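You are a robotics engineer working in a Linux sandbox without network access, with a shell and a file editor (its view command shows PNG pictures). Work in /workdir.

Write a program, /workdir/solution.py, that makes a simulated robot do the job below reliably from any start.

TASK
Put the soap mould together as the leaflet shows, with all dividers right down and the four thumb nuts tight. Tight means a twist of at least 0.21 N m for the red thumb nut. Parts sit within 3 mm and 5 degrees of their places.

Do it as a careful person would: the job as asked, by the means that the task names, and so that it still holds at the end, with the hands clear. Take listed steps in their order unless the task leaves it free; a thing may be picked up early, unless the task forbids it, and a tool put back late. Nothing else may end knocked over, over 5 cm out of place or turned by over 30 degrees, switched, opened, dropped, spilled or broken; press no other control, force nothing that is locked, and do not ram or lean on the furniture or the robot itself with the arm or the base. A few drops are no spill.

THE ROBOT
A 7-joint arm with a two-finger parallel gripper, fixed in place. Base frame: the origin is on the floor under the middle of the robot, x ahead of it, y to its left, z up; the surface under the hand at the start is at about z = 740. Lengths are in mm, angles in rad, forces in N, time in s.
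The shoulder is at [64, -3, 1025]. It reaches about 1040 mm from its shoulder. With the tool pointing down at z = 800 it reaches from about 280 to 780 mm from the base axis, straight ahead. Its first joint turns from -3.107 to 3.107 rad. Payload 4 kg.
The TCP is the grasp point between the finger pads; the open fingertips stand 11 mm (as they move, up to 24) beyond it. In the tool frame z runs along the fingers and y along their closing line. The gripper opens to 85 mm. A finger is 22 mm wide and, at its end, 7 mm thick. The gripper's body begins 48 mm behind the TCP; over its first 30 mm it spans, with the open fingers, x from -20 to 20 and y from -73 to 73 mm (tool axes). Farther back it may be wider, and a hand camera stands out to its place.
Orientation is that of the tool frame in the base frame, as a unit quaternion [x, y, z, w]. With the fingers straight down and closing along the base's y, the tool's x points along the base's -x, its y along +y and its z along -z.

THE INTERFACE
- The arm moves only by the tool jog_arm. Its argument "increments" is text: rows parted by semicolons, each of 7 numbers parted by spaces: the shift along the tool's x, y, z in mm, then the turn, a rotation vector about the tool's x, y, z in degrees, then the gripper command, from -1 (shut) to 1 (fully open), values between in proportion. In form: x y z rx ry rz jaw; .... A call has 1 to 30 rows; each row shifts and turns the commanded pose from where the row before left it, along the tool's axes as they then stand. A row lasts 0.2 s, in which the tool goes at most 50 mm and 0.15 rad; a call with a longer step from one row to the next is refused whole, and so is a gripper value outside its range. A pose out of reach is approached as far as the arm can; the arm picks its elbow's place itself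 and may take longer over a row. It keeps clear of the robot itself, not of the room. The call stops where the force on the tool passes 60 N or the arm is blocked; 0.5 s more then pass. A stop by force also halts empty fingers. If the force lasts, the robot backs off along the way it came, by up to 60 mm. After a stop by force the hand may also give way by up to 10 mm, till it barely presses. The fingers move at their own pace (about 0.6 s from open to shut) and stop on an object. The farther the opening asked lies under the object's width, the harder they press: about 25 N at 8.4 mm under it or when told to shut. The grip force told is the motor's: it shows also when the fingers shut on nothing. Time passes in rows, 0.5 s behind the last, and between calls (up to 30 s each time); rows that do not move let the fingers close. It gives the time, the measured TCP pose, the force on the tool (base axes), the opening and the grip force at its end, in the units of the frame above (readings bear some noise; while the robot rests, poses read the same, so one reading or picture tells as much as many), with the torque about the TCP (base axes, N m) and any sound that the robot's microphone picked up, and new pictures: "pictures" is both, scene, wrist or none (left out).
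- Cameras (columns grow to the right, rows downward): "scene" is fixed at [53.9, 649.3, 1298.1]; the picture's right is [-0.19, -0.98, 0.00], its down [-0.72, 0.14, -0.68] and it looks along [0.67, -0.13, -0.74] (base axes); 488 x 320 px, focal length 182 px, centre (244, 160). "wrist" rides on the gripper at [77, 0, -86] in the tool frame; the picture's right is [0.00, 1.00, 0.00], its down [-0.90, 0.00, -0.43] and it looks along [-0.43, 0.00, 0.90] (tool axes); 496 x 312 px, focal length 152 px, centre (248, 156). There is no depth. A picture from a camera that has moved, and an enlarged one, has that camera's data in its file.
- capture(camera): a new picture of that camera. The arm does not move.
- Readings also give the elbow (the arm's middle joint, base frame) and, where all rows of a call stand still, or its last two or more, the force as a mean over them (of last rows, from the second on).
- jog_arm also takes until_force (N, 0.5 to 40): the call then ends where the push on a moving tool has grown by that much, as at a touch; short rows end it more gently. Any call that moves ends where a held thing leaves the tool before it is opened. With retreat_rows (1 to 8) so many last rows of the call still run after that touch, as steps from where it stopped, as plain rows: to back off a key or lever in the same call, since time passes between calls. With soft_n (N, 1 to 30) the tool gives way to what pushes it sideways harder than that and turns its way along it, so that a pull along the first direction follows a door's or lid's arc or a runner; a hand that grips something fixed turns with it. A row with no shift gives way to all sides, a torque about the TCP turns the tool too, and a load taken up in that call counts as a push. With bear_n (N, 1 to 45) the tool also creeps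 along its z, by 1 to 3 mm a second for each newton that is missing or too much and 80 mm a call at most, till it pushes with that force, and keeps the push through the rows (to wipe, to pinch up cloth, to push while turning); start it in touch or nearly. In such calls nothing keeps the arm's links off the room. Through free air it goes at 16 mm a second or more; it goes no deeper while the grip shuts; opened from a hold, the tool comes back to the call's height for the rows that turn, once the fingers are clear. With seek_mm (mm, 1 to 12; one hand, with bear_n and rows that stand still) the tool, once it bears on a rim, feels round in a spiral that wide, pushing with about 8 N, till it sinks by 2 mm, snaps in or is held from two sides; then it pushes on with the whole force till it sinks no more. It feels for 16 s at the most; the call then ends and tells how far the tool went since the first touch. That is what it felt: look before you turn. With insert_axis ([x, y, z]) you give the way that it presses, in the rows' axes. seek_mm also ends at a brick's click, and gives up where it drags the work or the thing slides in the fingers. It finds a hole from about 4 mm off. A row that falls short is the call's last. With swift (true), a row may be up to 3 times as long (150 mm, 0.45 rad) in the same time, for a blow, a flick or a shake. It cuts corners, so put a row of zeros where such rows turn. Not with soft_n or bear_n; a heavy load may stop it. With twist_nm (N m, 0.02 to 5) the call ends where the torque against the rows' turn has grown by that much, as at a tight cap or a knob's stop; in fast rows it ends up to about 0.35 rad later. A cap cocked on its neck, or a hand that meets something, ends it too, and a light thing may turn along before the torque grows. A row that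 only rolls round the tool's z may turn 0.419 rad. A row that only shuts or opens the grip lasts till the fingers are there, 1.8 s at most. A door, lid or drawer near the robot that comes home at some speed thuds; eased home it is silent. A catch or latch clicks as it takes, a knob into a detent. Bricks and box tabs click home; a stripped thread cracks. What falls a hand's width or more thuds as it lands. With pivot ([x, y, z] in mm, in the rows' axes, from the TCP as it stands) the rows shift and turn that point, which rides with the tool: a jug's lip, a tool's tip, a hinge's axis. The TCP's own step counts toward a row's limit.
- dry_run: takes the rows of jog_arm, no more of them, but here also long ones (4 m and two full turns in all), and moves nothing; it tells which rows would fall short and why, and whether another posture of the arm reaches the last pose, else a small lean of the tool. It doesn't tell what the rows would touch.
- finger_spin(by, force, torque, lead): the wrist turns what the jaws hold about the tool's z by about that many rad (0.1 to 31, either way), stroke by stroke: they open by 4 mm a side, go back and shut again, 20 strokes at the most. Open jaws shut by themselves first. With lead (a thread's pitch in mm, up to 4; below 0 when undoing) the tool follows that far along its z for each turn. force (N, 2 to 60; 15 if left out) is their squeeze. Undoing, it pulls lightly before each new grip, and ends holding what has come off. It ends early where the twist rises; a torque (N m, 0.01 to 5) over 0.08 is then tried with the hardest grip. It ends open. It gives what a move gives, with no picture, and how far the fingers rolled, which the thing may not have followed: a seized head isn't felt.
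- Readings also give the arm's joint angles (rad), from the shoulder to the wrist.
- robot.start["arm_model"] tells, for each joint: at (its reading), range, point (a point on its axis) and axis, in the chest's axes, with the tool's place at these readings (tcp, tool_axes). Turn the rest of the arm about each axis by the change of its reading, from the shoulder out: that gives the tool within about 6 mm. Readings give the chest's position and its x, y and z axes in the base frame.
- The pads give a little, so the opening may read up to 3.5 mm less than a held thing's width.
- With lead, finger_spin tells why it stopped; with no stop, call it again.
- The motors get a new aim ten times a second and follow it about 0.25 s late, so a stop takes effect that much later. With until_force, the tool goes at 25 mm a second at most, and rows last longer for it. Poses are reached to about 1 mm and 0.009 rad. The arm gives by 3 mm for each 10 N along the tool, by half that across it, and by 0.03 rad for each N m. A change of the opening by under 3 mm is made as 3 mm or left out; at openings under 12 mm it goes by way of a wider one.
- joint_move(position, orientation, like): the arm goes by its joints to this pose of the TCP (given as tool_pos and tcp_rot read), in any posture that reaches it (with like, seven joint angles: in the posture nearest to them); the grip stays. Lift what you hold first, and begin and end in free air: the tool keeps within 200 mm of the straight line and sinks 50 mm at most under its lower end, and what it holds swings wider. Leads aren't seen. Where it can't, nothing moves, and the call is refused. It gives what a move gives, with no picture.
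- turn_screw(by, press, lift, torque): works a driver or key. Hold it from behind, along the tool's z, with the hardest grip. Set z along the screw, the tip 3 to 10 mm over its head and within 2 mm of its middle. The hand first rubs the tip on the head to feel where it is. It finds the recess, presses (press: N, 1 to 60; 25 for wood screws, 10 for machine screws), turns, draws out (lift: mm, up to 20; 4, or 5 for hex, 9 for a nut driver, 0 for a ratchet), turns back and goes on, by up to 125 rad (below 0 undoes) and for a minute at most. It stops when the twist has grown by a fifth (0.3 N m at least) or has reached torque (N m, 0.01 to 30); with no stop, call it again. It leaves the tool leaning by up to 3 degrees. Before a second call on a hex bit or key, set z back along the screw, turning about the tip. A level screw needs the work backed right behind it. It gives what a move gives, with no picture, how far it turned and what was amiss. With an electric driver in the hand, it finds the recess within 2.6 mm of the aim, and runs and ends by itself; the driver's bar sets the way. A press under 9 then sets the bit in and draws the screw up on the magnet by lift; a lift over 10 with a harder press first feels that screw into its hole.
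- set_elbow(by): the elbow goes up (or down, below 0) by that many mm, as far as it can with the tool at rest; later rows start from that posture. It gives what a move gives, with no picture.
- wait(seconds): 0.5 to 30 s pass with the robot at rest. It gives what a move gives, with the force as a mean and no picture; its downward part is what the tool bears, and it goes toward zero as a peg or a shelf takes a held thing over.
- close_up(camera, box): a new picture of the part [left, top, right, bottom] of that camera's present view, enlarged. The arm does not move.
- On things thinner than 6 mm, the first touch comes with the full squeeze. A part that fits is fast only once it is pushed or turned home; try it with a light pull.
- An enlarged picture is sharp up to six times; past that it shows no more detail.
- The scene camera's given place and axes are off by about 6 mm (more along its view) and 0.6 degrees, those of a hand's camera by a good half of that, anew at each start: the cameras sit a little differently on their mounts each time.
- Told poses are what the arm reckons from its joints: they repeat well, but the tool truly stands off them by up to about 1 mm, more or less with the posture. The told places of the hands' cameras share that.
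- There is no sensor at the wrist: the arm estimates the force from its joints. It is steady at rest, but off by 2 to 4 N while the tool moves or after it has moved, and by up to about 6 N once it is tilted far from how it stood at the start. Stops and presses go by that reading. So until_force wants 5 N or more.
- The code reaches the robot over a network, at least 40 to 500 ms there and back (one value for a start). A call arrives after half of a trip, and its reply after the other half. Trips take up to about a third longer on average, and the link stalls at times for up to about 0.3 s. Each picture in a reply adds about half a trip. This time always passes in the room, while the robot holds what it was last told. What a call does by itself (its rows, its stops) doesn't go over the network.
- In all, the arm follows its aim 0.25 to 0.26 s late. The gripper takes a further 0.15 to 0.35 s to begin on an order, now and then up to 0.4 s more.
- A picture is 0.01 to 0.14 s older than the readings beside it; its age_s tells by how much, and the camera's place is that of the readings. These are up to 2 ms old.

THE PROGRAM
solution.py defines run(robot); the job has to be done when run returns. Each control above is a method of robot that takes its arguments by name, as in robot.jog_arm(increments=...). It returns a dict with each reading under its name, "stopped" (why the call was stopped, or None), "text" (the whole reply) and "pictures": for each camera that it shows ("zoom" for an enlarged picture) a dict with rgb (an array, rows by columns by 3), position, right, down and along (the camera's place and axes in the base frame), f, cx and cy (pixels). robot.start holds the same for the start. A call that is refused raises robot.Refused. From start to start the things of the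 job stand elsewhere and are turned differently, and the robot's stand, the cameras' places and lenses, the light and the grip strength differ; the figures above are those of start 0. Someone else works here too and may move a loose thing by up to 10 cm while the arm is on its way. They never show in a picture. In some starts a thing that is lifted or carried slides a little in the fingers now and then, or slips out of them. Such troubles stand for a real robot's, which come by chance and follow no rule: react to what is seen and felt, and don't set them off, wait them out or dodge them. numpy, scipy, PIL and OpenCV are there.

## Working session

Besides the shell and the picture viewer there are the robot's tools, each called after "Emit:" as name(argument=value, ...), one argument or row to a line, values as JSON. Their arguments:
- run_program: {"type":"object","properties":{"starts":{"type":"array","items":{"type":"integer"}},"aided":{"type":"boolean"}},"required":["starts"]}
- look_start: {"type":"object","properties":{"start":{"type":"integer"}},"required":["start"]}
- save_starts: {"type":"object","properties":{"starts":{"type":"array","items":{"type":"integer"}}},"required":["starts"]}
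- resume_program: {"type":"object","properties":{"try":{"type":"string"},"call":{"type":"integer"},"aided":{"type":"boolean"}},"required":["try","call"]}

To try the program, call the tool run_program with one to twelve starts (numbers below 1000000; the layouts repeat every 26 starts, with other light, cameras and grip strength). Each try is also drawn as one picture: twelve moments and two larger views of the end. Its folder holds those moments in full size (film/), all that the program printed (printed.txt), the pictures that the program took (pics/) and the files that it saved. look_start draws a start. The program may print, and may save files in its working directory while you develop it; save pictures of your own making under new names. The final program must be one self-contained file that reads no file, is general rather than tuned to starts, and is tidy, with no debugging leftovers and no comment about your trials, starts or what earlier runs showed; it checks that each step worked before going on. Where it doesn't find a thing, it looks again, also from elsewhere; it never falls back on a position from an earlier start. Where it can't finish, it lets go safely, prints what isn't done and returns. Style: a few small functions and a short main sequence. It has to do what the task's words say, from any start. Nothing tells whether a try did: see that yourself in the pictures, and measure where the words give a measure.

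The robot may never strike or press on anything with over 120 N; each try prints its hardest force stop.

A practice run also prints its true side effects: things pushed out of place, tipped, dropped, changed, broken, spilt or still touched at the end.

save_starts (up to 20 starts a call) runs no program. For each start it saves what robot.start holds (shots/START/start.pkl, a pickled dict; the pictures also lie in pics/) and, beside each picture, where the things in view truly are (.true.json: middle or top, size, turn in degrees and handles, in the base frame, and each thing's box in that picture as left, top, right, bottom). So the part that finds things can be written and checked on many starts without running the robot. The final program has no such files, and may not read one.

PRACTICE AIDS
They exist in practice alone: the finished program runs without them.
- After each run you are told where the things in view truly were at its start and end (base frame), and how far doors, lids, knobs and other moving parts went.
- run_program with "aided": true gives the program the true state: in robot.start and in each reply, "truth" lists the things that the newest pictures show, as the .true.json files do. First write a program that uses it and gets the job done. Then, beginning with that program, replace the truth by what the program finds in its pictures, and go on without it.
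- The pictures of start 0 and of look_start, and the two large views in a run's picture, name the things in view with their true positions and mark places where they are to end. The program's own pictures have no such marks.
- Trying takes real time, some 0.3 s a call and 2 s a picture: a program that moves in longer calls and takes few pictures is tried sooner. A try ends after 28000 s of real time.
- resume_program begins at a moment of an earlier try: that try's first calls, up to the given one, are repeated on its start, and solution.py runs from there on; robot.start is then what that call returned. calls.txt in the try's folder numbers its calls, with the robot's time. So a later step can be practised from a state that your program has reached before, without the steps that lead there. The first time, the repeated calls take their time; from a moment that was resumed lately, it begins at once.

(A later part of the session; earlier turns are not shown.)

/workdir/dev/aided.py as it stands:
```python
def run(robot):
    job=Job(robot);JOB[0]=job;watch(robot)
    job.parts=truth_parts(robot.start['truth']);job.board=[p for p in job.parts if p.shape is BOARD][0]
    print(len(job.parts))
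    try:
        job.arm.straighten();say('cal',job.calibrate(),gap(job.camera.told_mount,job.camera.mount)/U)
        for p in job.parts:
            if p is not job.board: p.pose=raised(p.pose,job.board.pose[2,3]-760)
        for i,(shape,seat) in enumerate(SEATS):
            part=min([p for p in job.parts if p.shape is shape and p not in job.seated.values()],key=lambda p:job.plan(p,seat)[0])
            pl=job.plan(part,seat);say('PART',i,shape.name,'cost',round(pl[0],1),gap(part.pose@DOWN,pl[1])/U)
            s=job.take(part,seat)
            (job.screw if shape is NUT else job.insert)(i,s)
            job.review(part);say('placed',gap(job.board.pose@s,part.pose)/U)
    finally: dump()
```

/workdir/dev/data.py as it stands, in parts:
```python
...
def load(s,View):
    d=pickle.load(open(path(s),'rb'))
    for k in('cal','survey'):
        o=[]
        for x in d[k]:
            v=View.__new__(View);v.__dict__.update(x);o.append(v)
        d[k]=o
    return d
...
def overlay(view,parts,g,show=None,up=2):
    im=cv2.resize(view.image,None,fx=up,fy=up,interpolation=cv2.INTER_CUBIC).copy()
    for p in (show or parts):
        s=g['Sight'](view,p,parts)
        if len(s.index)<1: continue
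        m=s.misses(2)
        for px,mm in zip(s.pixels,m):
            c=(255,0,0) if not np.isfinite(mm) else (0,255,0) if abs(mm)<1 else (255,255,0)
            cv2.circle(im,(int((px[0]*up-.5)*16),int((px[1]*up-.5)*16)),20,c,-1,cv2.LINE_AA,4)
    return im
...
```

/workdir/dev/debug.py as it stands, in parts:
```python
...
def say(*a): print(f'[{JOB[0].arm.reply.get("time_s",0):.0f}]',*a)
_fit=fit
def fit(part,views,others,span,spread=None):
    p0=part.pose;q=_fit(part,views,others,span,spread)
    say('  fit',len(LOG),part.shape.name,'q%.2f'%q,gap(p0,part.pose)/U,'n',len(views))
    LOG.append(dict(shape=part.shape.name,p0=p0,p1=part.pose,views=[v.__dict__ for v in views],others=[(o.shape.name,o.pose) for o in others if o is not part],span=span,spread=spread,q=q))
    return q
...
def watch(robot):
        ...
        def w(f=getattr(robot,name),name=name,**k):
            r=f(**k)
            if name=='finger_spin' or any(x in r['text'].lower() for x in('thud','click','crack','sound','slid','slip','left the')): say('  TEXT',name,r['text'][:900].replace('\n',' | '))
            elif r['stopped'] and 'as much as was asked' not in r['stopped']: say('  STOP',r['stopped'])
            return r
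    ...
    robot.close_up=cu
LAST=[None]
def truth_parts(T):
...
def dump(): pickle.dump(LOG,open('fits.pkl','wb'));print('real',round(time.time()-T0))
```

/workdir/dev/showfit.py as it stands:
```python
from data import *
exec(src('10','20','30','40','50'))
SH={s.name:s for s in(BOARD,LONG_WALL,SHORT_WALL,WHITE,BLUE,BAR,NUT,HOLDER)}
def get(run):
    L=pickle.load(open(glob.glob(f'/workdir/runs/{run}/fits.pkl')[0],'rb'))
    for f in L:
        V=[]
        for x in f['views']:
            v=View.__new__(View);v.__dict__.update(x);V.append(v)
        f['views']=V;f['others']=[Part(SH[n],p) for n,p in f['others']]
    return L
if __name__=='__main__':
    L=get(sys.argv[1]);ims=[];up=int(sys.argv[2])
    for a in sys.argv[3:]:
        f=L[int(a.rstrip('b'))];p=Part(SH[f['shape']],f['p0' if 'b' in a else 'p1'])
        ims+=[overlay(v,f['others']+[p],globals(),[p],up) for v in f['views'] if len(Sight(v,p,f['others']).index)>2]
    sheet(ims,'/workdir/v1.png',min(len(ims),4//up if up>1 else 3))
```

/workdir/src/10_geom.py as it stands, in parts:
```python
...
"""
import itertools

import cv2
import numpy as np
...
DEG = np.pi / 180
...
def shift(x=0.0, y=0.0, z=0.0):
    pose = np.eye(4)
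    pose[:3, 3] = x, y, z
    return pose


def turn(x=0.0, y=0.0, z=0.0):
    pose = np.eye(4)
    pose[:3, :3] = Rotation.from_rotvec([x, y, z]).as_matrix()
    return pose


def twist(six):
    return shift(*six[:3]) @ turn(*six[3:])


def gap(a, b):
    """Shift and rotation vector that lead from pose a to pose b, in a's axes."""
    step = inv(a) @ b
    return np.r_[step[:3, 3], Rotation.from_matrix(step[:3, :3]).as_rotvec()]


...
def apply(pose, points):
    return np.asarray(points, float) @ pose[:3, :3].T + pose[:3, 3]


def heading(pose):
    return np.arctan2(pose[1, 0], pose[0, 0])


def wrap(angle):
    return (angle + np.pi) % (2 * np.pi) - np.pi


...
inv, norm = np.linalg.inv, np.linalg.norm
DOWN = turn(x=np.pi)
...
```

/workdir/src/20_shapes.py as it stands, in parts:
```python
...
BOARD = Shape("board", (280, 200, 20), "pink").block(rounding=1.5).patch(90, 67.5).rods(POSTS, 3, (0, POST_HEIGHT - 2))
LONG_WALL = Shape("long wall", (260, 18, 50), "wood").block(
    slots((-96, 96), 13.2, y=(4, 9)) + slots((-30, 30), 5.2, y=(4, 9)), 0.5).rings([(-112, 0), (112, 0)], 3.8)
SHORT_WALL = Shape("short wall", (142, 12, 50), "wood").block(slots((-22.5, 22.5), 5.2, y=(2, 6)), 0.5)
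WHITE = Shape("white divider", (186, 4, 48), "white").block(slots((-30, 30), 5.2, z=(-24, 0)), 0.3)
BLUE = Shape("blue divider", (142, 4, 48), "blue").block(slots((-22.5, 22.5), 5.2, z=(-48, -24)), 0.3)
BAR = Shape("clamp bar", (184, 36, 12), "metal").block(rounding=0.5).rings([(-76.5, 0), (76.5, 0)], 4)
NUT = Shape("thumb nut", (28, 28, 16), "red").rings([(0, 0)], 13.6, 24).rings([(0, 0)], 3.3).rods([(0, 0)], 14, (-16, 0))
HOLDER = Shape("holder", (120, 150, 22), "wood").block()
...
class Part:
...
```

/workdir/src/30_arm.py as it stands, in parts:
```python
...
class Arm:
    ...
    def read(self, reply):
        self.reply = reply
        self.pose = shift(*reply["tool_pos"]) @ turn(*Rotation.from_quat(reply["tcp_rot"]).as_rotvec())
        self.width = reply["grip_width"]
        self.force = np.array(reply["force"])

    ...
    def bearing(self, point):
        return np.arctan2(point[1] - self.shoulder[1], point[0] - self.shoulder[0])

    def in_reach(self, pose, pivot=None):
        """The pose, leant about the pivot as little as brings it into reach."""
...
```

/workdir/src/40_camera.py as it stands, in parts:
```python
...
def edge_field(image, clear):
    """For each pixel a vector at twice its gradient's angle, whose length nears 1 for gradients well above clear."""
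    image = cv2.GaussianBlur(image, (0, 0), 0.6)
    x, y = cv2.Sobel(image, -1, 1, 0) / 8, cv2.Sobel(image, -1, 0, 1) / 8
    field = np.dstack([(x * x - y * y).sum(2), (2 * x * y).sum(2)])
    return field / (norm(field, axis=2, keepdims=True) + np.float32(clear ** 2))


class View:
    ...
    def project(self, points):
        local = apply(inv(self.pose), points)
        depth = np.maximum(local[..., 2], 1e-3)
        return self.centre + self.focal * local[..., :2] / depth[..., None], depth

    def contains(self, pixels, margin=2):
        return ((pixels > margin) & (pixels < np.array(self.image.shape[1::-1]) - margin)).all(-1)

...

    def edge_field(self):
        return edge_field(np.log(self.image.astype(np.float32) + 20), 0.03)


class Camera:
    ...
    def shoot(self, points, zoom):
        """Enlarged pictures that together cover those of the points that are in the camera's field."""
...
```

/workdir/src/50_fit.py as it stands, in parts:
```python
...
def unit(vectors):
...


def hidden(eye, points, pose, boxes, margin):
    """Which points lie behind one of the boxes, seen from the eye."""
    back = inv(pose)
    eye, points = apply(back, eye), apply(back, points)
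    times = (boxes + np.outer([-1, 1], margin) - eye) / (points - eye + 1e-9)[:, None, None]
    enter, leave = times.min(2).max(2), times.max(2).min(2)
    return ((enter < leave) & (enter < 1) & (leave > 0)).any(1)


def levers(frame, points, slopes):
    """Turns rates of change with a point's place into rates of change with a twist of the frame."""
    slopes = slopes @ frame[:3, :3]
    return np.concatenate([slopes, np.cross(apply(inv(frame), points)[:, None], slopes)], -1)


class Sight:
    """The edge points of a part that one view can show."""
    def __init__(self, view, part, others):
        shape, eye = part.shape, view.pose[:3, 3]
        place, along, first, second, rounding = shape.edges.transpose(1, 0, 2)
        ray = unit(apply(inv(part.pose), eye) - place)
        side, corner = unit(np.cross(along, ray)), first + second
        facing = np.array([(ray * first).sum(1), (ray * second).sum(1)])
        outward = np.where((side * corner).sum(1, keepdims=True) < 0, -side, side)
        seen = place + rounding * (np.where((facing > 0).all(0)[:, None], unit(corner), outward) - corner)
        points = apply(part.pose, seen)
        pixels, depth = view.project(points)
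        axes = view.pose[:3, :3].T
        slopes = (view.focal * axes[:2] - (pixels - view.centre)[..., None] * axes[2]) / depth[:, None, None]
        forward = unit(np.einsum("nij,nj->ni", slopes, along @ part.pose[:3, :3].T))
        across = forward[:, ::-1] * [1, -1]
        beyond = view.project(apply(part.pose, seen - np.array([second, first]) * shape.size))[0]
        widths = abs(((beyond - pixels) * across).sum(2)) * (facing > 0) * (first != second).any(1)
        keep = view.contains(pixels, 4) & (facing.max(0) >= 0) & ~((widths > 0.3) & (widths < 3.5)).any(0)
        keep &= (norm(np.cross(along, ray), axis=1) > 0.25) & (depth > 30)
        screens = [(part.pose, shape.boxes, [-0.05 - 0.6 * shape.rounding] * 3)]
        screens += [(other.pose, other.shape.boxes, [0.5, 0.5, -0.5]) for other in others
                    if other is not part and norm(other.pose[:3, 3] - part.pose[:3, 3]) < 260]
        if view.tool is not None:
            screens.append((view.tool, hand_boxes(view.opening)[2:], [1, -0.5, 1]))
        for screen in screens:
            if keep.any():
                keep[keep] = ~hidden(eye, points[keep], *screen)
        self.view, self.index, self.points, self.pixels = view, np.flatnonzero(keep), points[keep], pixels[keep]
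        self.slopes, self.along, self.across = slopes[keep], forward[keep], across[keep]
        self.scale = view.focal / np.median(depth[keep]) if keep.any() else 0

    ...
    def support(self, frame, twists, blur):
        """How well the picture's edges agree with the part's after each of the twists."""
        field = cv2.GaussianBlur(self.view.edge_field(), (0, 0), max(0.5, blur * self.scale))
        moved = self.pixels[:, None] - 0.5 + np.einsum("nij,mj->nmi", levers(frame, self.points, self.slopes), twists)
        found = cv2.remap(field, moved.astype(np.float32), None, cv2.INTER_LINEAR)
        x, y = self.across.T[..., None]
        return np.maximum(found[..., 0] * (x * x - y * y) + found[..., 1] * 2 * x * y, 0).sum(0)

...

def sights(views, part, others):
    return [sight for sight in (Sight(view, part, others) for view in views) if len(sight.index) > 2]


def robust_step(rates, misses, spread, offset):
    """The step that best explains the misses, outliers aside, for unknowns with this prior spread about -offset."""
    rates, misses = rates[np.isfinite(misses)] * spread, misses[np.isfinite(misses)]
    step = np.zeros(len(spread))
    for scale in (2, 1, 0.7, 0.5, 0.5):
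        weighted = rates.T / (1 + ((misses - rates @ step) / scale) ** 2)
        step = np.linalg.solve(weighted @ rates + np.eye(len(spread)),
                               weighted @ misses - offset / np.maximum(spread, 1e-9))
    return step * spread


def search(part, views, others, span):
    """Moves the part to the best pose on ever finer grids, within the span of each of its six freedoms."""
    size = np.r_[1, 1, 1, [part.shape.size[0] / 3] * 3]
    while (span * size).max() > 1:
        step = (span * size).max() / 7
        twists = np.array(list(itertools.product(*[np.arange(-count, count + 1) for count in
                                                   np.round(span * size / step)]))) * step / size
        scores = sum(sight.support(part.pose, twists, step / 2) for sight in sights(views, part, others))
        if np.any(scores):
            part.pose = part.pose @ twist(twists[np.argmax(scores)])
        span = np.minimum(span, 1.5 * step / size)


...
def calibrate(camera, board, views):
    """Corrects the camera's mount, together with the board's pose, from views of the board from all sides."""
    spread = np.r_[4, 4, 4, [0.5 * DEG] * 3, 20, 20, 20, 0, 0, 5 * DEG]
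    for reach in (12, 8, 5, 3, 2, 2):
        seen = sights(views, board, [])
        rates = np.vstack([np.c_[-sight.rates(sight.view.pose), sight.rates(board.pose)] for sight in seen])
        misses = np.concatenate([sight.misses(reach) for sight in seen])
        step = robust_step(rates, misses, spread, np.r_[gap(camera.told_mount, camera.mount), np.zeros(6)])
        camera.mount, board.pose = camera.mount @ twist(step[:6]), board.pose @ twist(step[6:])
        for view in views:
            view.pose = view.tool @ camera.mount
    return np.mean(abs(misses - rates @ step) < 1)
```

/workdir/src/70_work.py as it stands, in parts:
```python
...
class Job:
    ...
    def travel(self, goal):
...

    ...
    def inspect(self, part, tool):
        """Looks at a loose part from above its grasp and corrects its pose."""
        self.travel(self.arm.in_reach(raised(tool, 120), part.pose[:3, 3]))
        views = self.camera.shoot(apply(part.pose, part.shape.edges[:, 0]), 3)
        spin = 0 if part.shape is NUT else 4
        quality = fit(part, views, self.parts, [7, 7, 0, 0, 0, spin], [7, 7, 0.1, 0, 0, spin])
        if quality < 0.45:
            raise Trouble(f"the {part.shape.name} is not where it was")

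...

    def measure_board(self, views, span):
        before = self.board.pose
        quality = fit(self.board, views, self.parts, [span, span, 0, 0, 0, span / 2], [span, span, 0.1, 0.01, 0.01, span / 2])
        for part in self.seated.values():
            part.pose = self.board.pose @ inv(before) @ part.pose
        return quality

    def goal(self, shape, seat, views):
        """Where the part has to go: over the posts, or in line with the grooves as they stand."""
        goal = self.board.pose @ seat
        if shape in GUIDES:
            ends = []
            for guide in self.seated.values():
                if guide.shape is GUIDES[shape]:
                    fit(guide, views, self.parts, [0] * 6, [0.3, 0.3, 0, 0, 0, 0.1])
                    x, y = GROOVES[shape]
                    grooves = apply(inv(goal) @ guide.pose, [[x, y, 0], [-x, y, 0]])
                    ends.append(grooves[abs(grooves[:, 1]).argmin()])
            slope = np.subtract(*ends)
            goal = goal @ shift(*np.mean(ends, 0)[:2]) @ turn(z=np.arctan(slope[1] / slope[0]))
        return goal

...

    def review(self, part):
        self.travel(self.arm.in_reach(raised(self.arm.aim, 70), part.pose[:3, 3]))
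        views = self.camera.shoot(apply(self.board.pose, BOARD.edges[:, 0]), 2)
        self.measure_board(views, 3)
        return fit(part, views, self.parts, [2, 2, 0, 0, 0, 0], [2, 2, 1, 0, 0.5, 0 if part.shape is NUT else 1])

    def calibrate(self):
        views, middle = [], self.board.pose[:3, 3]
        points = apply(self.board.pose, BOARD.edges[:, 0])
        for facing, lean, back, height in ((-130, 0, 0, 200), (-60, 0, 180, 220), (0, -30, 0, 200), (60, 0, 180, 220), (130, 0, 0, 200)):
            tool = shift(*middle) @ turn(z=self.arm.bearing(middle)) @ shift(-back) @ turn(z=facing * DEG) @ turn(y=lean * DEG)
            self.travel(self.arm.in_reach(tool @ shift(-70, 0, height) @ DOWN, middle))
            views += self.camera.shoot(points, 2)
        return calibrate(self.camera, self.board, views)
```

Emit:
run_program(
  starts=[3],
  aided=true,
)

```text
start 3: the program crashed; ended at 263 s after 155 calls; force stops 0; side effects: sm long1 is still touched; picture: runs/015_start3/film.png
truly, at the start (base frame, mm): soap mould board middle [498.0, 341.0, 788.0], turned -41.0 degrees; long mould wall middle [316.0, 705.0, 765.0], turned 145.0 degrees; short mould wall middle [272.0, 506.0, 765.0], turned -38.0 degrees; long mould wall middle [261.0, 590.0, 765.0], turned -40.0 degrees; short mould wall middle [264.0, 459.0, 765.0], turned -47.0 degrees; white divider middle [716.0, 114.0, 772.0], turned -68.0 degrees; blue divider middle [646.0, 86.0, 772.0], turned -68.0 degrees; clamp bar middle [201.0, 376.0, 746.0], turned -50.0 degrees; white divider middle [751.0, 128.0, 772.0], turned -68.0 degrees; blue divider middle [681.0, 100.0, 772.0], turned -68.0 degrees; clamp bar middle [536.0, 26.0, 746.0], turned -64.0 degrees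; red thumb nut middle [204.0, 261.0, 748.0], turned -75.0 degrees; red thumb nut middle [362.0, 131.0, 748.0], turned 37.0 degrees; red thumb nut middle [317.0, 247.0, 748.0], turned -73.0 degrees; red thumb nut middle [432.0, 163.0, 748.0], turned 3.0 degrees; divider holder middle [698.0, 107.0, 751.0], turned -68.0 degrees
truly, at the end (base frame, mm): soap mould board middle [498.0, 341.0, 788.0], turned -41.0 degrees; long mould wall middle [448.0, 283.0, 785.0], turned 139.0 degrees; short mould wall middle [571.0, 279.0, 785.0], turned -131.0 degrees; long mould wall middle [548.0, 399.0, 785.0], turned -41.0 degrees; short mould wall middle [426.0, 405.0, 785.0], turned 49.0 degrees; white divider middle [484.0, 325.0, 838.0], turned -41.0 degrees; blue divider middle [646.0, 86.0, 772.0], turned -68.0 degrees; clamp bar middle [201.0, 376.0, 746.0], turned -50.0 degrees; blue divider middle [681.0, 100.0, 772.0], turned -68.0 degrees; clamp bar middle [536.0, 26.0, 746.0], turned -64.0 degrees; red thumb nut middle [204.0, 261.0, 748.0], turned -75.0 degrees; red thumb nut middle [362.0, 131.0, 748.0], turned 37.0 degrees; red thumb nut middle [317.0, 247.0, 748.0], turned -73.0 degrees; red thumb nut middle [432.0, 163.0, 748.0], turned 3.0 degrees; soap mould leaflet middle [694.0, 545.0, 873.0], turned -35.0 degrees; divider holder middle [698.0, 107.0, 751.0], turned -68.0 degrees
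14 -0.08  0.03 -0.   -0.   -0.01] n 4
[205]   fit 36 long wall q0.66 [-0.07 -0.02 -0.    0.   -0.    0.03] n 4
[205]   fit 37 long wall q0.85 [ 0.02  0.1   0.   -0.   -0.   -0.03] n 4
[212]   feel {'force': 6, 'step': 1} False left [-0.46 -0.01  0.49] F [ 1.   0.2 -1.2] T [0.16, 0.08, 0.09] w 12.1
[215]   feel {'force': 12, 'step': 4} False left [-0.46 -0.61  0.39] F [-0.4  1.3 -1.4] T [-0.21, -0.08, -0.06] w 12.1
[218]   feel {'force': 10, 'step': 1} True left [-0.86 -0.51 -4.21] F [-0.5  0.5  2. ] T [-0.21, -0.11, -0.07] w 12.1
[220]   grip 22.0 21.8 0.0 F [-0.4  1.5  0.9]
[224]   fit 38 board q0.75 [-0.01 -0.11  0.   -0.    0.    0.  ] n 2
[224]   fit 39 short wall q0.72 [ 0.24  0.7  -0.02 -0.   -0.01 -0.14] n 2
[224] placed [ 1.54  0.28  0.19  0.16 -0.08  0.38]
[224] PART 4 white divider cost 0.0 [   0.      0.      5.66   -0.      0.   -180.  ]
[234]   fit 40 white divider q0.90 [ 0.07 -0.34  0.01  0.    0.   -0.1 ] n 2
[236]   grip 14.0 14.0 0.1 F [-0.9  2.2 -1.3]
[250]   feel {'force': 8, 'step': 4} False left [-0.01 -0.01  0.47] F [-0.4  0.1 -0.2] T [-0.07, -0.01, 0.15] w 14.0
[252]   grip 0 3.9 27.9 F [-0.2  0.1 -0.1]
[252]   TRUEHOLD [-0.07 -0.39  0.43] [186.0, 4.0, 48.0] [748.0, 796.0]
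[252]   fit 41 white divider q0.60 [-0.45 -0.09  0.09  0.    0.   -0.09] n 2
[259]   TRUEHOLD [ 0.69 -0.3   0.12] [186.0, 4.0, 48.0] [850.0, 899.0]
[259]   fit 42 white divider q0.64 [-0.08 -0.03 -0.01 -0.    0.01  0.  ] n 2
[259]   fit 43 board q0.88 [-0.16  0.83 -0.   -0.   -0.   -0.05] n 2
[259]   fit 44 short wall q0.70 [-0.26 -0.24  0.    0.    0.    0.01] n 2
[259]   fit 45 short wall q0.67 [ 0.11 -0.01 -0.   -0.    0.   -0.  ] n 2
[262]   TRUEHOLD [ 0.34 -0.04  0.01] [186.0, 4.0, 48.0] [814.0, 862.0]
[262]   fit 46 white divider q0.51 [ 0.03  0.04  0.02 -0.01  0.01 -0.01] n 4
[262]   fit 47 board q0.00 [ 0.35 -0.5   0.   -0.   -0.    0.09] n 4
real 155
Traceback (most recent call last):
  File "solution.py", line 806, in run
    (job.screw if shape is NUT else job.insert)(i,s)
    ~~~~~~~~~~~~~~~~~~~~~~~~~~~~~~~~~~~~~~~~~~~^^^^^
  File "solution.py", line 700, in insert
    home = self.align(seat, entry)
  File "solution.py", line 692, in align
    raise Trouble("the board is not where it was")
<run_path>.Trouble: the board is not where it was
```

```bash
cd /workdir && grep -n "placed\|feel" runs/015_start3/printed.txt | cut -c1-150 | head -30; head -5 runs/015_start3/calls.txt; tail -5 runs/015_start3/calls.txt; python - <<'E'
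p='/workdir/src/50_fit.py';s=open(p).read()
old=s[s.index("def sights("):s.index("def robust_step")]
s=s.replace(old,'''def sights(views, group, others):
    every = [Sight(view, part, others) for view in views for part in group]
    return [sight for sight in every if len(sight.points) > 2]


def move(group, step):
    """Twists the group's first part and takes the rest along."""
    change = group[0].pose @ twist(step) @ inv(group[0].pose)
    for part in group:
        part.pose = change @ part.pose


''')
old=s[s.index("def search("):s.index("def calibrate")]
s=s.replace(old,'''def search(group, views, others, span):
    """Moves the group to the best pose on ever finer grids, within the span of each of its six freedoms."""
    size = np.r_[1, 1, 1, [group[0].shape.size[0] / 3] * 3]
    while (span * size).max() > 1:
        step = max((span * size).max() / 7, 0.3)
        twists = np.array(list(itertools.product(*[np.arange(-count, count + 1) for count in
                                                   np.round(span * size / step)]))) * step / size
        scores = sum(sight.support(group[0].pose, twists, step / 2) for sight in sights(views, group, others))
        if np.any(scores):
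            move(group, twists[np.argmax(scores)])
        span = np.minimum(span, 1.2 * step / size)


def fit(group, views, others, span, spread):
    """Fits a rigid group of parts to the views. Returns the share of edges found, in the direction that has least."""
    span, spread = np.array([span, spread]) * [1, 1, 1, DEG, DEG, DEG]
    search(group, views, others, span)
    start = group[0].pose
    for reach in (3, 2, 1.5):
        seen, frame = sights(views, group, others), group[0].pose
        if not seen:
            return 0.0
        rates = np.vstack([sight.rates(frame) for sight in seen])
        misses = np.concatenate([sight.misses(reach) for sight in seen])
        step = robust_step(rates, misses, spread, gap(start, frame))
        move(group, step)
    good = abs(misses - rates @ step) < 1
    lengthwise = abs(np.vstack([sight.directions for sight in seen]) @ frame[:3, 0]) > 0.7
    return min(good[kind].sum() / (kind.sum() + 2) for kind in (lengthwise, ~lengthwise))


''')
s=s.replace("seen = sights(views, board, [])","seen = sights(views, [board], [])")
s=s.replace("        forward = unit(np.einsum(\"nij,nj->ni\", slopes, along @ part.pose[:3, :3].T))","        directions = along @ part.pose[:3, :3].T\n        forward = unit(np.einsum(\"nij,nj->ni\", slopes, directions))")
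s=s.replace("self.view, self.index, self.points, self.pixels = view, np.flatnonzero(keep), points[keep], pixels[keep]","self.view, self.points, self.directions, self.pixels = view, points[keep], directions[keep], pixels[keep]")
s=s.replace('''        place, along, first, second, rounding = shape.edges.transpose(1, 0, 2)
''','''        inside = view.contains(view.project(apply(part.pose, shape.edges[:, 0]))[0], 4)
        place, along, first, second, rounding = shape.edges[inside].transpose(1, 0, 2)
''').replace("keep = view.contains(pixels, 4) & (facing.max(0) >= 0) &","keep = (facing.max(0) >= 0) &")
old=s[s.index("def hidden("):s.index("def levers")]
s=s.replace(old,'''def hidden(eye, points, pose, boxes, margin):
    """Which points lie behind one of the boxes, seen from the eye."""
    eye, points = (eye - pose[:3, 3]) @ pose[:3, :3], (points - pose[:3, 3]) @ pose[:3, :3]
    walls = (boxes + np.outer([-1, 1], margin) - eye).T
    times = walls[..., None] / (points - eye + 1e-9).T[:, None, None]
    enter, leave = times.min(1).max(0), times.max(1).min(0)
    return ((enter < leave) & (enter < 1) & (leave > 0)).any(0)


''')
open(p,'w').write(s)

p='/workdir/src/40_camera.py';s=open(p).read()
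s=s.replace('''    def edge_field(self):
        return''','''    @cached_property
    def edges(self):
        return''')
open(p,'w').write(s)
p='/workdir/src/50_fit.py';s=open(p).read()
s=s.replace("self.view.edge_field()","self.view.edges");open(p,'w').write(s)
p='/workdir/src/10_geom.py';s=open(p).read()
s=s.replace("import itertools\n","import itertools\nfrom functools import cached_property\n");open(p,'w').write(s)

p='/workdir/src/70_work.py';s=open(p).read()
s=s.replace("fit(part, views","fit([part], views").replace("fit(guide, views","fit([guide], views")
old=s[s.index("    def measure_board"):s.index("    def goal")]
s=s.replace(old,'''    def measure_board(self, views, span):
        return fit([self.board, *self.seated.values()], views, self.parts,
                   [span, span, 0, 0, 0, span / 2], [span, span, 0.1, 0.01, 0.01, span / 2])

''')
old=s[s.index("    def review"):s.index("    def calibrate")]
s=s.replace(old,'''    def overview(self):
        """Views of the whole mould from two places above it."""
        middle, views = self.board.pose[:3, 3], []
        facing = self.arm.bearing(middle) + wrap(2 * (heading(self.board.pose) + np.pi / 2 - self.arm.bearing(middle))) / 2
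        tools = [shift(*middle) @ turn(z=facing) @ shift(-70, side, 180) @ DOWN for side in (-70, 70)]
        for tool in sorted(tools, key=lambda tool: norm(tool[:3, 3] - self.arm.aim[:3, 3])):
            self.travel(self.arm.in_reach(tool, middle))
            views += self.camera.shoot(apply(self.board.pose, BOARD.edges[:, 0]), 3)
        return views

    def review(self, last):
        views = self.overview()
        self.measure_board(views, 3)
        fit([last], views, self.parts, [2, 2, 0, 0, 0, 0], [2, 2, 1, 0, 0.5, 0 if last.shape is NUT else 1])
        for part in [self.board, *self.seated.values()]:
            fit([part], views, self.parts, [0] * 6, [1, 1, 0.1, 0, 0, 0 if part.shape is NUT else 0.5])

''')
open(p,'w').write(s)

p='/workdir/dev/debug.py';s=open(p).read()
old=s[s.index("def fit("):s.index("_feel=")]
s=s.replace(old,'''VIEWS={}
def fit(group,views,others,span,spread):
    part=group[0];g0=[(p.shape.name,p.pose) for p in group];p0=part.pose;q=_fit(group,views,others,span,spread)
    if VERBOSE or np.any(span) or q<.5: say('  fit',len(LOG),part.shape.name,'q%.2f'%q,gap(p0,part.pose)/U,'n',len(views))
    for v in views:
        if not hasattr(v,'rec'): v.rec={k:x for k,x in v.__dict__.items() if k!='edges'}
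    LOG.append(dict(shape=part.shape.name,p0=p0,p1=part.pose,group=g0,views=[v.rec for v in views],others=[(o.shape.name,o.pose) for o in others if o is not part],span=span,spread=spread,q=q))
    return q
VERBOSE=False
''')
s=s.replace("            r=f(**k)\n","            r=f(**k);CALLS[0]+=1\n").replace("LAST=[None]","LAST=[None];CALLS=[0]")
s+='''
SH={s.name:s for s in(BOARD,LONG_WALL,SHORT_WALL,WHITE,BLUE,BAR,NUT,HOLDER)}
def save_state(job,name):
    pickle.dump(dict(parts=[(p.shape.name,p.pose) for p in job.parts],seated={k:job.parts.index(p) for k,p in job.seated.items()},mount=job.camera.mount,told=job.camera.told_mount,pic=job.camera.picture,aim=job.arm.aim,jaw=job.arm.jaw,start=job.arm.robot.start),open(name,'wb'))
    say('STATE',name,'calls',CALLS[0],job.arm.reply['time_s'])
def load_state(robot,name):
    d=pickle.load(open(name,'rb'));now=robot.start;robot.start=d['start'];job=Job(robot);job.arm.read(now)
    job.parts=[Part(SH[n],p) for n,p in d['parts']];job.seated={k:job.parts[i] for k,i in d['seated'].items()};job.board=[p for p in job.parts if p.shape is BOARD][0]
    job.camera.mount=d['mount'];job.arm.aim=d['aim'];job.arm.jaw=d['jaw'];job.arm.samples=8
    return job
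'''
open(p,'w').write(s)
p='/workdir/dev/aided.py';s=open(p).read()
s=s.replace("say('placed',gap(job.board.pose@s,part.pose)/U)","say('placed',gap(job.board.pose@s,part.pose)/U);save_state(job,f'state{i}.pkl')")
open(p,'w').write(s)
p='/workdir/dev/data.py';s=open(p).read()
s=s.replace("len(s.index)","len(s.points)");open(p,'w').write(s)
p='/workdir/dev/showfit.py';s=open(p).read()
s=s.replace(".index)",".points)");open(p,'w').write(s)
E
dev/mk.sh dev/debug.py dev/aided.py
```

```text
6:[47]   feel {'force': 8, 'step': 4} False left [ 0.36  0.02 -0.07] F [-0.7  1.6 -0.4] T [-0.2, -0.12, 0.04] w 28.1
16:[65]   feel {'force': 6, 'step': 1} False left [-0.71 -0.25  0.19] F [ 0.5  0.1 -3. ] T [-0.12, 0.11, 0.06] w 17.9
17:[70]   feel {'force': 12, 'step': 4} False left [-0.01 -0.25 -0.21] F [ 0.3  0.8 -1.5] T [-0.14, 0.06, -0.01] w 17.9
18:[72]   feel {'force': 10, 'step': 1} False left [-0.41 -0.55 -4.21] F [-2.4 -0.2  3.7] T [-0.22, -0.07, 0.07] w 17.9
22:[78] placed [ 0.21 -0.31 -0.07  0.03 -0.   -0.05]
26:[99]   feel {'force': 8, 'step': 4} False left [-0.35 -0.45  0.75] F [-0.1  1.5 -1.6] T [-0.22, -0.06, 0.08] w 31.2
36:[118]   feel {'force': 6, 'step': 1} False left [-0.44 -0.49  0.79] F [ 0.1 -0.4 -0.6] T [0.05, 0.2, 0.04] w 17.9
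37:[122]   feel {'force': 12, 'step': 4} False left [-0.74  0.11  0.29] F [ 0.2  1.5 -2.9] T [-0.15, 0.16, 0.02] w 17.9
38:[125]   feel {'force': 10, 'step': 1} True left [-1.04  0.21 -3.61] F [1.2 1.2 0.5] T [-0.17, 0.21, -0.08] w 17.9
42:[130] placed [ 0.78  0.92 -0.06  0.1   0.21  0.09]
46:[143]   feel {'force': 8, 'step': 4} False left [0.48 0.23 0.04] F [ 0.2  1.5 -0.4] T [-0.27, 0.08, 0.05] w 22.2
60:[164]   feel {'force': 6, 'step': 1} False left [-0.12  0.37  0.5 ] F [ 1.3  1.1 -0.8] T [-0.19, 0.34, 0.08] w 12.1
61:[167]   feel {'force': 12, 'step': 4} False left [ 0.18  0.07 -0.1 ] F [-0.8  1.6 -0.3] T [-0.23, -0.03, 0.11] w 12.1
62:[170]   feel {'force': 10, 'step': 1} False left [-0.32 -0.63 -4.1 ] F [0.7 0.8 2. ] T [-0.01, -0.05, 0.06] w 12.1
66:[176] placed [-1.5  -0.22  0.24 -0.01  0.07  0.34]
70:[192]   feel {'force': 8, 'step': 4} False left [0.61 0.69 0.64] F [ 0.7  3.1 -1. ] T [-0.48, 0.24, 0.08] w 21.8
84:[212]   feel {'force': 6, 'step': 1} False left [-0.46 -0.01  0.49] F [ 1.   0.2 -1.2] T [0.16, 0.08, 0.09] w 12.1
85:[215]   feel {'force': 12, 'step': 4} False left [-0.46 -0.61  0.39] F [-0.4  1.3 -1.4] T [-0.21, -0.08, -0.06] w 12.1
86:[218]   feel {'force': 10, 'step': 1} True left [-0.86 -0.51 -4.21] F [-0.5  0.5  2. ] T [-0.21, -0.11, -0.07] w 12.1
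90:[224] placed [ 1.54  0.28  0.19  0.16 -0.08  0.38]
94:[250]   feel {'force': 8, 'step': 4} False left [-0.01 -0.01  0.47] F [-0.4  0.1 -0.2] T [-0.07, -0.01, 0.15] w 14.0
1 3.1 s joint_move
2 9.9 s jog_arm
3 13.2 s jog_arm
4 13.5 s close_up
5 13.9 s close_up
151 261.9 s jog_arm
152 262.1 s close_up
153 262.5 s close_up
154 262.8 s close_up
155 263.2 s close_up
```

Emit:
run_program(
  starts=[3],
  aided=true,
)

```text
start 3: the program ran to its end; ended at 1535 s after 533 calls; force stops 0; side effects: none; picture: runs/016_start3/film.png
truly, at the start (base frame, mm): soap mould board middle [498.0, 341.0, 788.0], turned -41.0 degrees; long mould wall middle [316.0, 705.0, 765.0], turned 145.0 degrees; short mould wall middle [272.0, 506.0, 765.0], turned -38.0 degrees; long mould wall middle [261.0, 590.0, 765.0], turned -40.0 degrees; short mould wall middle [264.0, 459.0, 765.0], turned -47.0 degrees; white divider middle [716.0, 114.0, 772.0], turned -68.0 degrees; blue divider middle [646.0, 86.0, 772.0], turned -68.0 degrees; clamp bar middle [201.0, 376.0, 746.0], turned -50.0 degrees; white divider middle [751.0, 128.0, 772.0], turned -68.0 degrees; blue divider middle [681.0, 100.0, 772.0], turned -68.0 degrees; clamp bar middle [536.0, 26.0, 746.0], turned -64.0 degrees; red thumb nut middle [204.0, 261.0, 748.0], turned -75.0 degrees; red thumb nut middle [362.0, 131.0, 748.0], turned 37.0 degrees; red thumb nut middle [317.0, 247.0, 748.0], turned -73.0 degrees; red thumb nut middle [432.0, 163.0, 748.0], turned 3.0 degrees; divider holder middle [698.0, 107.0, 751.0], turned -68.0 degrees
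truly, at the end (base frame, mm): soap mould board middle [497.0, 341.0, 788.0], turned -41.0 degrees; long mould wall middle [447.0, 283.0, 785.0], turned 139.0 degrees; short mould wall middle [571.0, 279.0, 785.0], turned -131.0 degrees; long mould wall middle [548.0, 399.0, 785.0], turned -41.0 degrees; short mould wall middle [425.0, 404.0, 785.0], turned 49.0 degrees; white divider middle [483.0, 324.0, 784.0], turned 139.0 degrees; blue divider middle [475.0, 361.0, 784.0], turned -131.0 degrees; clamp bar middle [582.0, 268.0, 816.0], turned -131.0 degrees; white divider middle [513.0, 358.0, 784.0], turned 139.0 degrees; blue divider middle [520.0, 322.0, 784.0], turned -131.0 degrees; clamp bar middle [414.0, 414.0, 816.0], turned -131.0 degrees; red thumb nut middle [632.0, 325.0, 830.0], turned -141.0 degrees; red thumb nut middle [362.0, 356.0, 830.0], turned -147.0 degrees; red thumb nut middle [531.0, 209.0, 830.0], turned -57.0 degrees; red thumb nut middle [463.0, 472.0, 830.0], turned 138.0 degrees; divider holder middle [698.0, 107.0, 751.0], turned -68.0 degrees
16.0] [851.0, 867.0]
[1335]   fit 234 thumb nut q0.55 [-0.57  0.28 -0.06 -0.   -0.01 -0.  ] n 2
[1335]   fit 235 board q0.73 [-0.04  0.2  -0.07 -0.    0.   -0.09] n 2
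[1338]   TRUEHOLD [ 0.6  -0.38  0.12] [28.0, 28.0, 16.0] [840.0, 856.0]
[1338]   fit 236 thumb nut q0.57 [ 0.04  0.04 -0.07 -0.   -0.01  0.  ] n 2
[1338]   fit 237 board q0.79 [-0.03  0.04 -0.1  -0.    0.    0.09] n 2
[1344]   feel {'force': 6, 'step': 1} False left [-0.04  0.47  0.39] F [ 0.6  2.6 -1.8] T [-0.29, -0.01, -0.14] w 26.1
[1344]   TEXT finger_spin time_s: 1408.7 | tool_pos: [463.0, 471.3, 851.0] | tcp_rot: [-0.413, 0.911, 0.003, -0.001] | force: [0.4, 1.8, 0.2] | mean force: [0.22, 1.86, -0.09] | ft_torque: [-0.35, 0.1, -0.01] | grip_width: 38.6 | gripper_force: 0.0 | joint angles: [1.093, 0.939, 0.536, 1.089, -0.463, 1.222, -2.878] | elbow: [223.1, 300.2, 1271.0] | chest position: [0.0, -0.1, 1024.6] | chest axes: [[1.0, 0.0, 0.0], [0.0, 1.0, 0.0], [0.0, 0.0, 1.0]] | fingers rolled: 17.279 | strokes: 6
[1409]   TEXT finger_spin time_s: 1482.9 | tool_pos: [463.5, 471.4, 850.0] | tcp_rot: [-0.414, 0.91, 0.003, -0.002] | force: [2.3, 0.7, -1.0] | mean force: [1.39, 0.08, -0.62] | ft_torque: [-0.17, 0.43, -0.04] | grip_width: 39.4 | gripper_force: 0.0 | joint angles: [1.093, 0.946, 0.541, 1.08, -0.466, 1.23, -2.876] | elbow: [223.1, 301.9, 1268.1] | chest position: [0.0, -0.1, 1024.6] | chest axes: [[1.0, 0.0, 0.0], [0.0, 1.0, 0.0], [0.0, 0.0, 1.0]] | fingers rolled: 15.708 | strokes: 6
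[1483]   TEXT finger_spin time_s: 1522.8 | tool_pos: [463.1, 471.7, 849.5] | tcp_rot: [0.986, -0.17, -0.001, -0.003] | force: [-1.4, 1.1, 0.1] | mean force: [-1.31, 1.33, 0.17] | ft_torque: [-0.23, -0.19, -0.02] | grip_width: 39.4 | gripper_force: 0.1 | joint angles: [0.904, 0.904, 0.099, 1.079, -0.093, 1.159, -1.145] | elbow: [268.9, 256.9, 1283.9] | chest position: [0.0, -0.1, 1024.6] | chest axes: [[1.0, 0.0, 0.0], [0.0, 1.0, 0.0], [0.0, 0.0, 1.0]] | fingers rolled: 4.957 | strokes: 4 | stopped: the twist at the wrist rose to the torque asked for
[1524]   grip 38.0 39.4 0.0 F [-1.3  1.2  0.1]
[1534]   fit 238 board q0.62 [ 0.24 -0.55  0.06  0.    0.01  0.1 ] n 8
[1534]   fit 239 thumb nut q0.47 [ 1.12  0.22 -0.77  0.    0.09 -0.  ] n 8
[1534]   fit 251 thumb nut q0.40 [ 0.04 -0.01 -0.01  0.    0.    0.  ] n 8
[1534]   fit 254 thumb nut q0.44 [ 0.01  0.04 -0.   -0.   -0.   -0.  ] n 8
[1534] placed [  -0.05   -0.05    1.14    0.24   -0.4  -158.4 ]
[1534] STATE state13.pkl calls 273 1533.8
real 1816
```

```bash
cd /workdir && grep  "placed\|feel\|TEXT\|SLIP\|STOP\|PART\|STATE" runs/016_start3/printed.txt | sed -E 's/\| tcp_rot.*\| force/| force/; s/\| mean force.*\| ft_t/| ft_t/; s/\| gripper_force.*\| joint/| joint/; s/\| elbow.*\]\] //' | cut -c1-330 | tail -n +22; ls -la runs/016_start3/*.pkl | head -3; du -sh runs; df -h /workdir | tail -1
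```

```text
[203] PART 3 short wall cost 0.0 [-0.   0.   5.5  0.  -0.  -0. ]
[218]   feel {'force': 8, 'step': 4} False left [-0.15  0.17  0.18] F [-0.9  1.8 -0.5] T [-0.21, -0.05, 0.02] w 21.8
[238]   feel {'force': 6, 'step': 1} False left [0.04 0.76 0.26] F [ 1.2  1.3 -0.8] T [-0.25, 0.3, 0.0] w 12.1
[242]   feel {'force': 12, 'step': 4} False left [ 0.34  0.66 -0.34] F [1.2 0.5 0.1] T [-0.08, 0.14, 0.07] w 12.1
[244]   feel {'force': 10, 'step': 1} False left [-0.26  0.16 -4.64] F [-0.4  0.4  5.9] T [-0.2, 0.22, 0.08] w 12.1
[254] placed [ 0.89 -0.33  0.08  0.04  0.   -0.1 ]
[254] STATE state3.pkl calls 81 254.3
[254] PART 4 white divider cost 0.0 [ 0.    0.    5.66  0.    0.   -0.  ]
[278]   feel {'force': 8, 'step': 4} False left [-0.05  0.41  0.72] F [0.3 4.4 0.7] T [-0.64, 0.1, 0.0] w 14.0
[308]   feel {'force': 6, 'step': 1} False left [-0.42 -0.23  0.54] F [ 1.   1.2 -1.9] T [-0.12, 0.16, -0.04] w 3.9
[312]   feel {'force': 12, 'step': 4} False left [-0.22 -0.03  0.64] F [ 0.1  3.1 -0.4] T [-0.48, 0.08, 0.02] w 3.9
[314]   feel {'force': 10, 'step': 1} False left [-0.52 -0.23 -4.16] F [-2.   1.5  6.7] T [-0.18, 0.21, 0.08] w 3.9
[327] placed [ 0.17  1.59  0.2   0.26  0.12 -0.08]
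[327] STATE state4.pkl calls 102 326.8
[327] PART 5 white divider cost 0.0 [ 0.    0.    5.66  0.    0.   -0.  ]
[343]   feel {'force': 8, 'step': 4} False left [ 0.35 -0.19  0.21] F [ 0.   0.4 -0.2] T [0.0, 0.11, 0.09] w 14.0
[367]   feel {'force': 6, 'step': 1} False left [-0.38 -0.15  0.47] F [-1.1  2.5 -3.1] T [-0.32, -0.22, 0.13] w 3.9
[371]   feel {'force': 12, 'step': 4} False left [-0.58 -0.25  0.07] F [ 0.5 -0.6 -0.9] T [0.11, 0.18, 0.22] w 3.9
[374]   feel {'force': 10, 'step': 1} False left [-0.78 -0.15 -4.43] F [0.3 1.2 6.9] T [-0.35, 0.26, 0.17] w 3.9
[386] placed [0.77 2.16 0.02 0.18 0.11 0.03]
[386] STATE state5.pkl calls 121 386.5
[386] PART 6 blue divider cost 0.0 [   0.      0.      5.66   -0.      0.   -180.  ]
[413]   feel {'force': 8, 'step': 4} False left [-0.48 -0.69  0.81] F [-0.8  1.9 -1.6] T [-0.25, -0.12, 0.04] w 14.0
[435]   feel {'force': 6, 'step': 1} False left [-0.24 -0.27  1.52] F [ 0.   0.6 -0.8] T [-0.12, 0.05, 0.13] w 3.9
[438]   feel {'force': 12, 'step': 4} False left [0.16 0.23 0.72] F [-0.7  1.1 -0.9] T [-0.24, 0.01, 0.08] w 3.9
[441]   feel {'force': 10, 'step': 1} False left [-0.44 -0.27 -4.18] F [-0.2 -0.3  7.7] T [-0.38, 0.34, -0.16] w 3.9
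[451] placed [ 1.28 -0.05 -0.08 -0.06 -0.11  0.02]
[451] STATE state6.pkl calls 141 450.9
[451] PART 7 blue divider cost 0.0 [   0.      0.      5.66   -0.      0.   -180.  ]
[478]   feel {'force': 8, 'step': 4} False left [-0.07 -0.14  1.71] F [ 1.   1.6 -1.5] T [-0.18, 0.16, 0.1] w 14.0
[500]   feel {'force': 6, 'step': 1} False left [-0.22  0.18  0.55] F [ 1.   0.7 -1.5] T [-0.23, 0.18, 0.27] w 3.9
[503]   feel {'force': 12, 'step': 4} False left [0.08 0.48 0.05] F [-0.5  0.7 -1.9] T [-0.19, -0.15, 0.1] w 3.9
[506]   feel {'force': 10, 'step': 1} False left [-0.82 -0.62 -4.15] F [-0.8  1.5  5.4] T [-0.23, -0.17, 0.13] w 3.9
[516] placed [ 0.88  0.16  0.08  0.15 -0.07 -0.11]
[516] STATE state7.pkl calls 161 516.0
[516] PART 8 clamp bar cost 0.0 [   0.      0.    -12.55    0.      0.   -180.  ]
[541]   feel {'force': 8, 'step': 4} False left [-1.14  0.48 -0.96] F [ 0.5 -0.8 -0.2] T [0.05, 0.11, 0.1] w 46.0
[563]   feel {'force': 6, 'step': 1} False left [-0.25 -0.4  -0.01] F [-0.9  0.7 -2.8] T [-0.01, 0.08, 0.08] w 35.9
[566]   feel {'force': 12, 'step': 4} False left [-0.45 -0.    0.29] F [ 0.1  0.6 -2.6] T [-0.08, 0.05, 0.17] w 35.9
[569]   feel {'force': 10, 'step': 1} False left [-0.75 -0.3  -4.41] F [ 1.2 -0.9  6.2] T [-0.24, 0.56, 0.03] w 35.9
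[578] placed [ 0.98 -0.14  0.47  0.1  -0.11  0.19]
[578] STATE state8.pkl calls 181 578.2
[578] PART 9 clamp bar cost 0.0 [ -0.     0.   -12.55   0.    -0.     0.  ]
[592]   feel {'force': 8, 'step': 4} False left [ 0.01 -0.46 -0.1 ] F [0.7 1.  1.4] T [-0.21, 0.17, 0.17] w 46.4
[613]   feel {'force': 6, 'step': 1} False left [ 0.11 -0.02  0.56] F [ 0.   1.9 -2.4] T [-0.29, 0.24, 0.06] w 35.9
[615]   feel {'force': 12, 'step': 4} False left [-0.19  0.08  0.16] F [ 0.1  0.8 -5.1] T [-0.13, 0.03, 0.07] w 35.9
[618]   feel {'force': 10, 'step': 1} True left [-0.09 -0.02 -4.34] F [ 1.4  1.6 -1.6] T [-0.35, 0.38, 0.02] w 35.9
[627] placed [ 0.44 -0.04 -0.67  0.1  -0.19 -0.17]
[627] STATE state9.pkl calls 199 627.3
[627] PART 10 thumb nut cost 0.0 [  0.     0.    -9.36   0.     0.   -75.  ]
[643]   feel {'force': 8, 'step': 4} False left [-0.15 -0.2   0.02] F [-1.   1.9 -1.2] T [-0.14, 0.0, -0.01] w 38.2
[663]   feel {'force': 6, 'step': 1} True left [ 0.03 -0.69  0.03] F [ 0.3 -0.2 -2.2] T [0.11, 0.2, 0.06] w 26.1
[663]   TEXT finger_spin time_s: 727.8 | tool_pos: [632.6, 323.9, 851.7] | force: [0.9, 0.9, -1.5] | ft_torque: [-0.17, 0.09, 0.02] | grip_width: 39.4 | joint angles: [0.712, 1.037, 0.562, 0.869, -0.492, 1.337, -2.916] | fingers rolled: 17.279 | strokes: 6
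[728]   TEXT finger_spin time_s: 800.3 | tool_pos: [632.7, 323.9, 850.0] | force: [-0.1, 2.2, 0.3] | ft_torque: [-0.31, 0.05, 0.04] | grip_width: 39.4 | joint angles: [0.684, 1.049, 0.499, 0.827, -0.438, 1.361, -2.77] | fingers rolled: 15.533 | strokes: 6
[800]   TEXT finger_spin time_s: 840.4 | tool_pos: [633.0, 324.0, 848.7] | force: [-0.5, 0.7, -1.9] | ft_torque: [-0.04, 0.07, -0.11] | grip_width: 39.4 | joint angles: [0.552, 1.016, 0.113, 0.841, -0.103, 1.295, -0.962] | fingers rolled: 4.957 | strokes: 4 | stopped: the twist at the wrist rose to the torque asked for
[852] placed [  -0.57   -0.09    0.15    0.18    0.29 -167.46]
[852] STATE state10.pkl calls 217 851.8
[852] PART 11 thumb nut cost 0.0 [  0.     0.    -9.36   0.     0.   -90.  ]
[866]   feel {'force': 8, 'step': 4} False left [-0.05 -0.29 -0.18] F [ 1.6  0.6 -2.5] T [-0.08, 0.16, 0.07] w 39.4
[892]   feel {'force': 6, 'step': 1} True left [-0.37  0.28 -0.11] F [2.3 1.3 1. ] T [-0.28, 0.21, 0.04] w 28.1
[892]   TEXT finger_spin time_s: 957.7 | tool_pos: [364.1, 356.5, 851.0] | force: [-1.0, 1.9, -0.2] | ft_torque: [-0.35, -0.07, -0.01] | grip_width: 42.1 | joint angles: [1.403, 0.731, 0.883, 1.74, -0.679, 1.002, -3.054] | fingers rolled: 17.802 | strokes: 6
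[958]   TEXT finger_spin time_s: 1030.3 | tool_pos: [363.2, 356.5, 850.6] | force: [1.6, 0.6, -0.3] | ft_torque: [-0.08, 0.31, -0.08] | grip_width: 42.1 | joint angles: [1.421, 0.74, 0.901, 1.74, -0.677, 1.005, -3.06] | fingers rolled: 15.708 | strokes: 6
[1030]   TEXT finger_spin time_s: 1070.1 | tool_pos: [363.1, 356.0, 850.3] | force: [0.2, 1.6, -1.8] | ft_torque: [-0.29, 0.08, -0.05] | grip_width: 42.1 | joint angles: [1.021, 0.599, 0.248, 1.731, -0.204, 0.833, -1.253] | fingers rolled: 4.503 | strokes: 4 | stopped: the twist at the wrist rose to the torque asked for
[1082] placed [  -0.49    0.17   -0.05    0.58   -0.57 -171.88]
[1082] STATE state11.pkl calls 236 1081.6
[1082] PART 12 thumb nut cost 0.0 [-0.    0.   -9.36  0.   -0.   30.  ]
[1095]   feel {'force': 8, 'step': 4} False left [-0.13  0.02  0.22] F [-0.9  2.4  0.4] T [-0.35, -0.13, 0.13] w 37.8
[1114]   feel {'force': 6, 'step': 1} True left [-0.19  0.39  1.2 ] F [0.3 1.3 0.8] T [-0.36, 0.13, -0.02] w 26.1
[1114]   TEXT finger_spin time_s: 1179.2 | tool_pos: [531.5, 209.0, 850.2] | force: [-0.7, 2.4, 0.4] | ft_torque: [-0.36, -0.03, 0.0] | grip_width: 38.6 | joint angles: [0.89, 0.808, 0.834, 1.553, -0.649, 1.082, -2.972] | fingers rolled: 17.628 | strokes: 6
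[1179]   TEXT finger_spin time_s: 1239.4 | tool_pos: [531.1, 208.8, 847.9] | force: [1.0, 1.3, -0.3] | ft_torque: [-0.27, 0.16, -0.04] | grip_width: 38.6 | joint angles: [0.892, 0.812, 0.833, 1.555, -0.648, 1.077, -2.979] | fingers rolled: 12.566 | strokes: 5
[1239]   TEXT finger_spin time_s: 1292.5 | tool_pos: [531.9, 208.5, 846.5] | force: [-0.1, -0.4, -1.4] | ft_torque: [-0.07, 0.03, 0.0] | grip_width: 38.6 | joint angles: [0.518, 0.696, 0.176, 1.536, -0.145, 0.93, -0.906] | fingers rolled: 7.61 | strokes: 5 | stopped: the twist at the wrist rose to the torque asked for
[1303] placed [  -1.      0.31   -1.49    0.68    0.6  -173.73]
[1303] STATE state12.pkl calls 254 1303.4
[1303] PART 13 thumb nut cost 0.0 [   0.      0.     -9.36   -0.      0.   -150.  ]
[1320]   feel {'force': 8, 'step': 4} False left [-0.32 -0.57  0.22] F [ 1.   0.5 -0.2] T [-0.15, 0.09, 0.04] w 38.6
[1344]   feel {'force': 6, 'step': 1} False left [-0.04  0.47  0.39] F [ 0.6  2.6 -1.8] T [-0.29, -0.01, -0.14] w 26.1
[1344]   TEXT finger_spin time_s: 1408.7 | tool_pos: [463.0, 471.3, 851.0] | force: [0.4, 1.8, 0.2] | ft_torque: [-0.35, 0.1, -0.01] | grip_width: 38.6 | joint angles: [1.093, 0.939, 0.536, 1.089, -0.463, 1.222, -2.878] | fingers rolled: 17.279 | strokes: 6
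[1409]   TEXT finger_spin time_s: 1482.9 | tool_pos: [463.5, 471.4, 850.0] | force: [2.3, 0.7, -1.0] | ft_torque: [-0.17, 0.43, -0.04] | grip_width: 39.4 | joint angles: [1.093, 0.946, 0.541, 1.08, -0.466, 1.23, -2.876] | fingers rolled: 15.708 | strokes: 6
[1483]   TEXT finger_spin time_s: 1522.8 | tool_pos: [463.1, 471.7, 849.5] | force: [-1.4, 1.1, 0.1] | ft_torque: [-0.23, -0.19, -0.02] | grip_width: 39.4 | joint angles: [0.904, 0.904, 0.099, 1.079, -0.093, 1.159, -1.145] | fingers rolled: 4.957 | strokes: 4 | stopped: the twist at the wrist rose to the torque asked for
[1534] placed [  -0.05   -0.05    1.14    0.24   -0.4  -158.4 ]
[1534] STATE state13.pkl calls 273 1533.8
-rw-r--r-- 1 agent agent 117266758 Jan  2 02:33 runs/016_start3/fits.pkl
-rw-r--r-- 1 agent agent    940781 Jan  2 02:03 runs/016_start3/state0.pkl
-rw-r--r-- 1 agent agent    940786 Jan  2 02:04 runs/016_start3/state1.pkl
1.2G	runs
/dev/vda        252G  2.6G   79G   4% /
```

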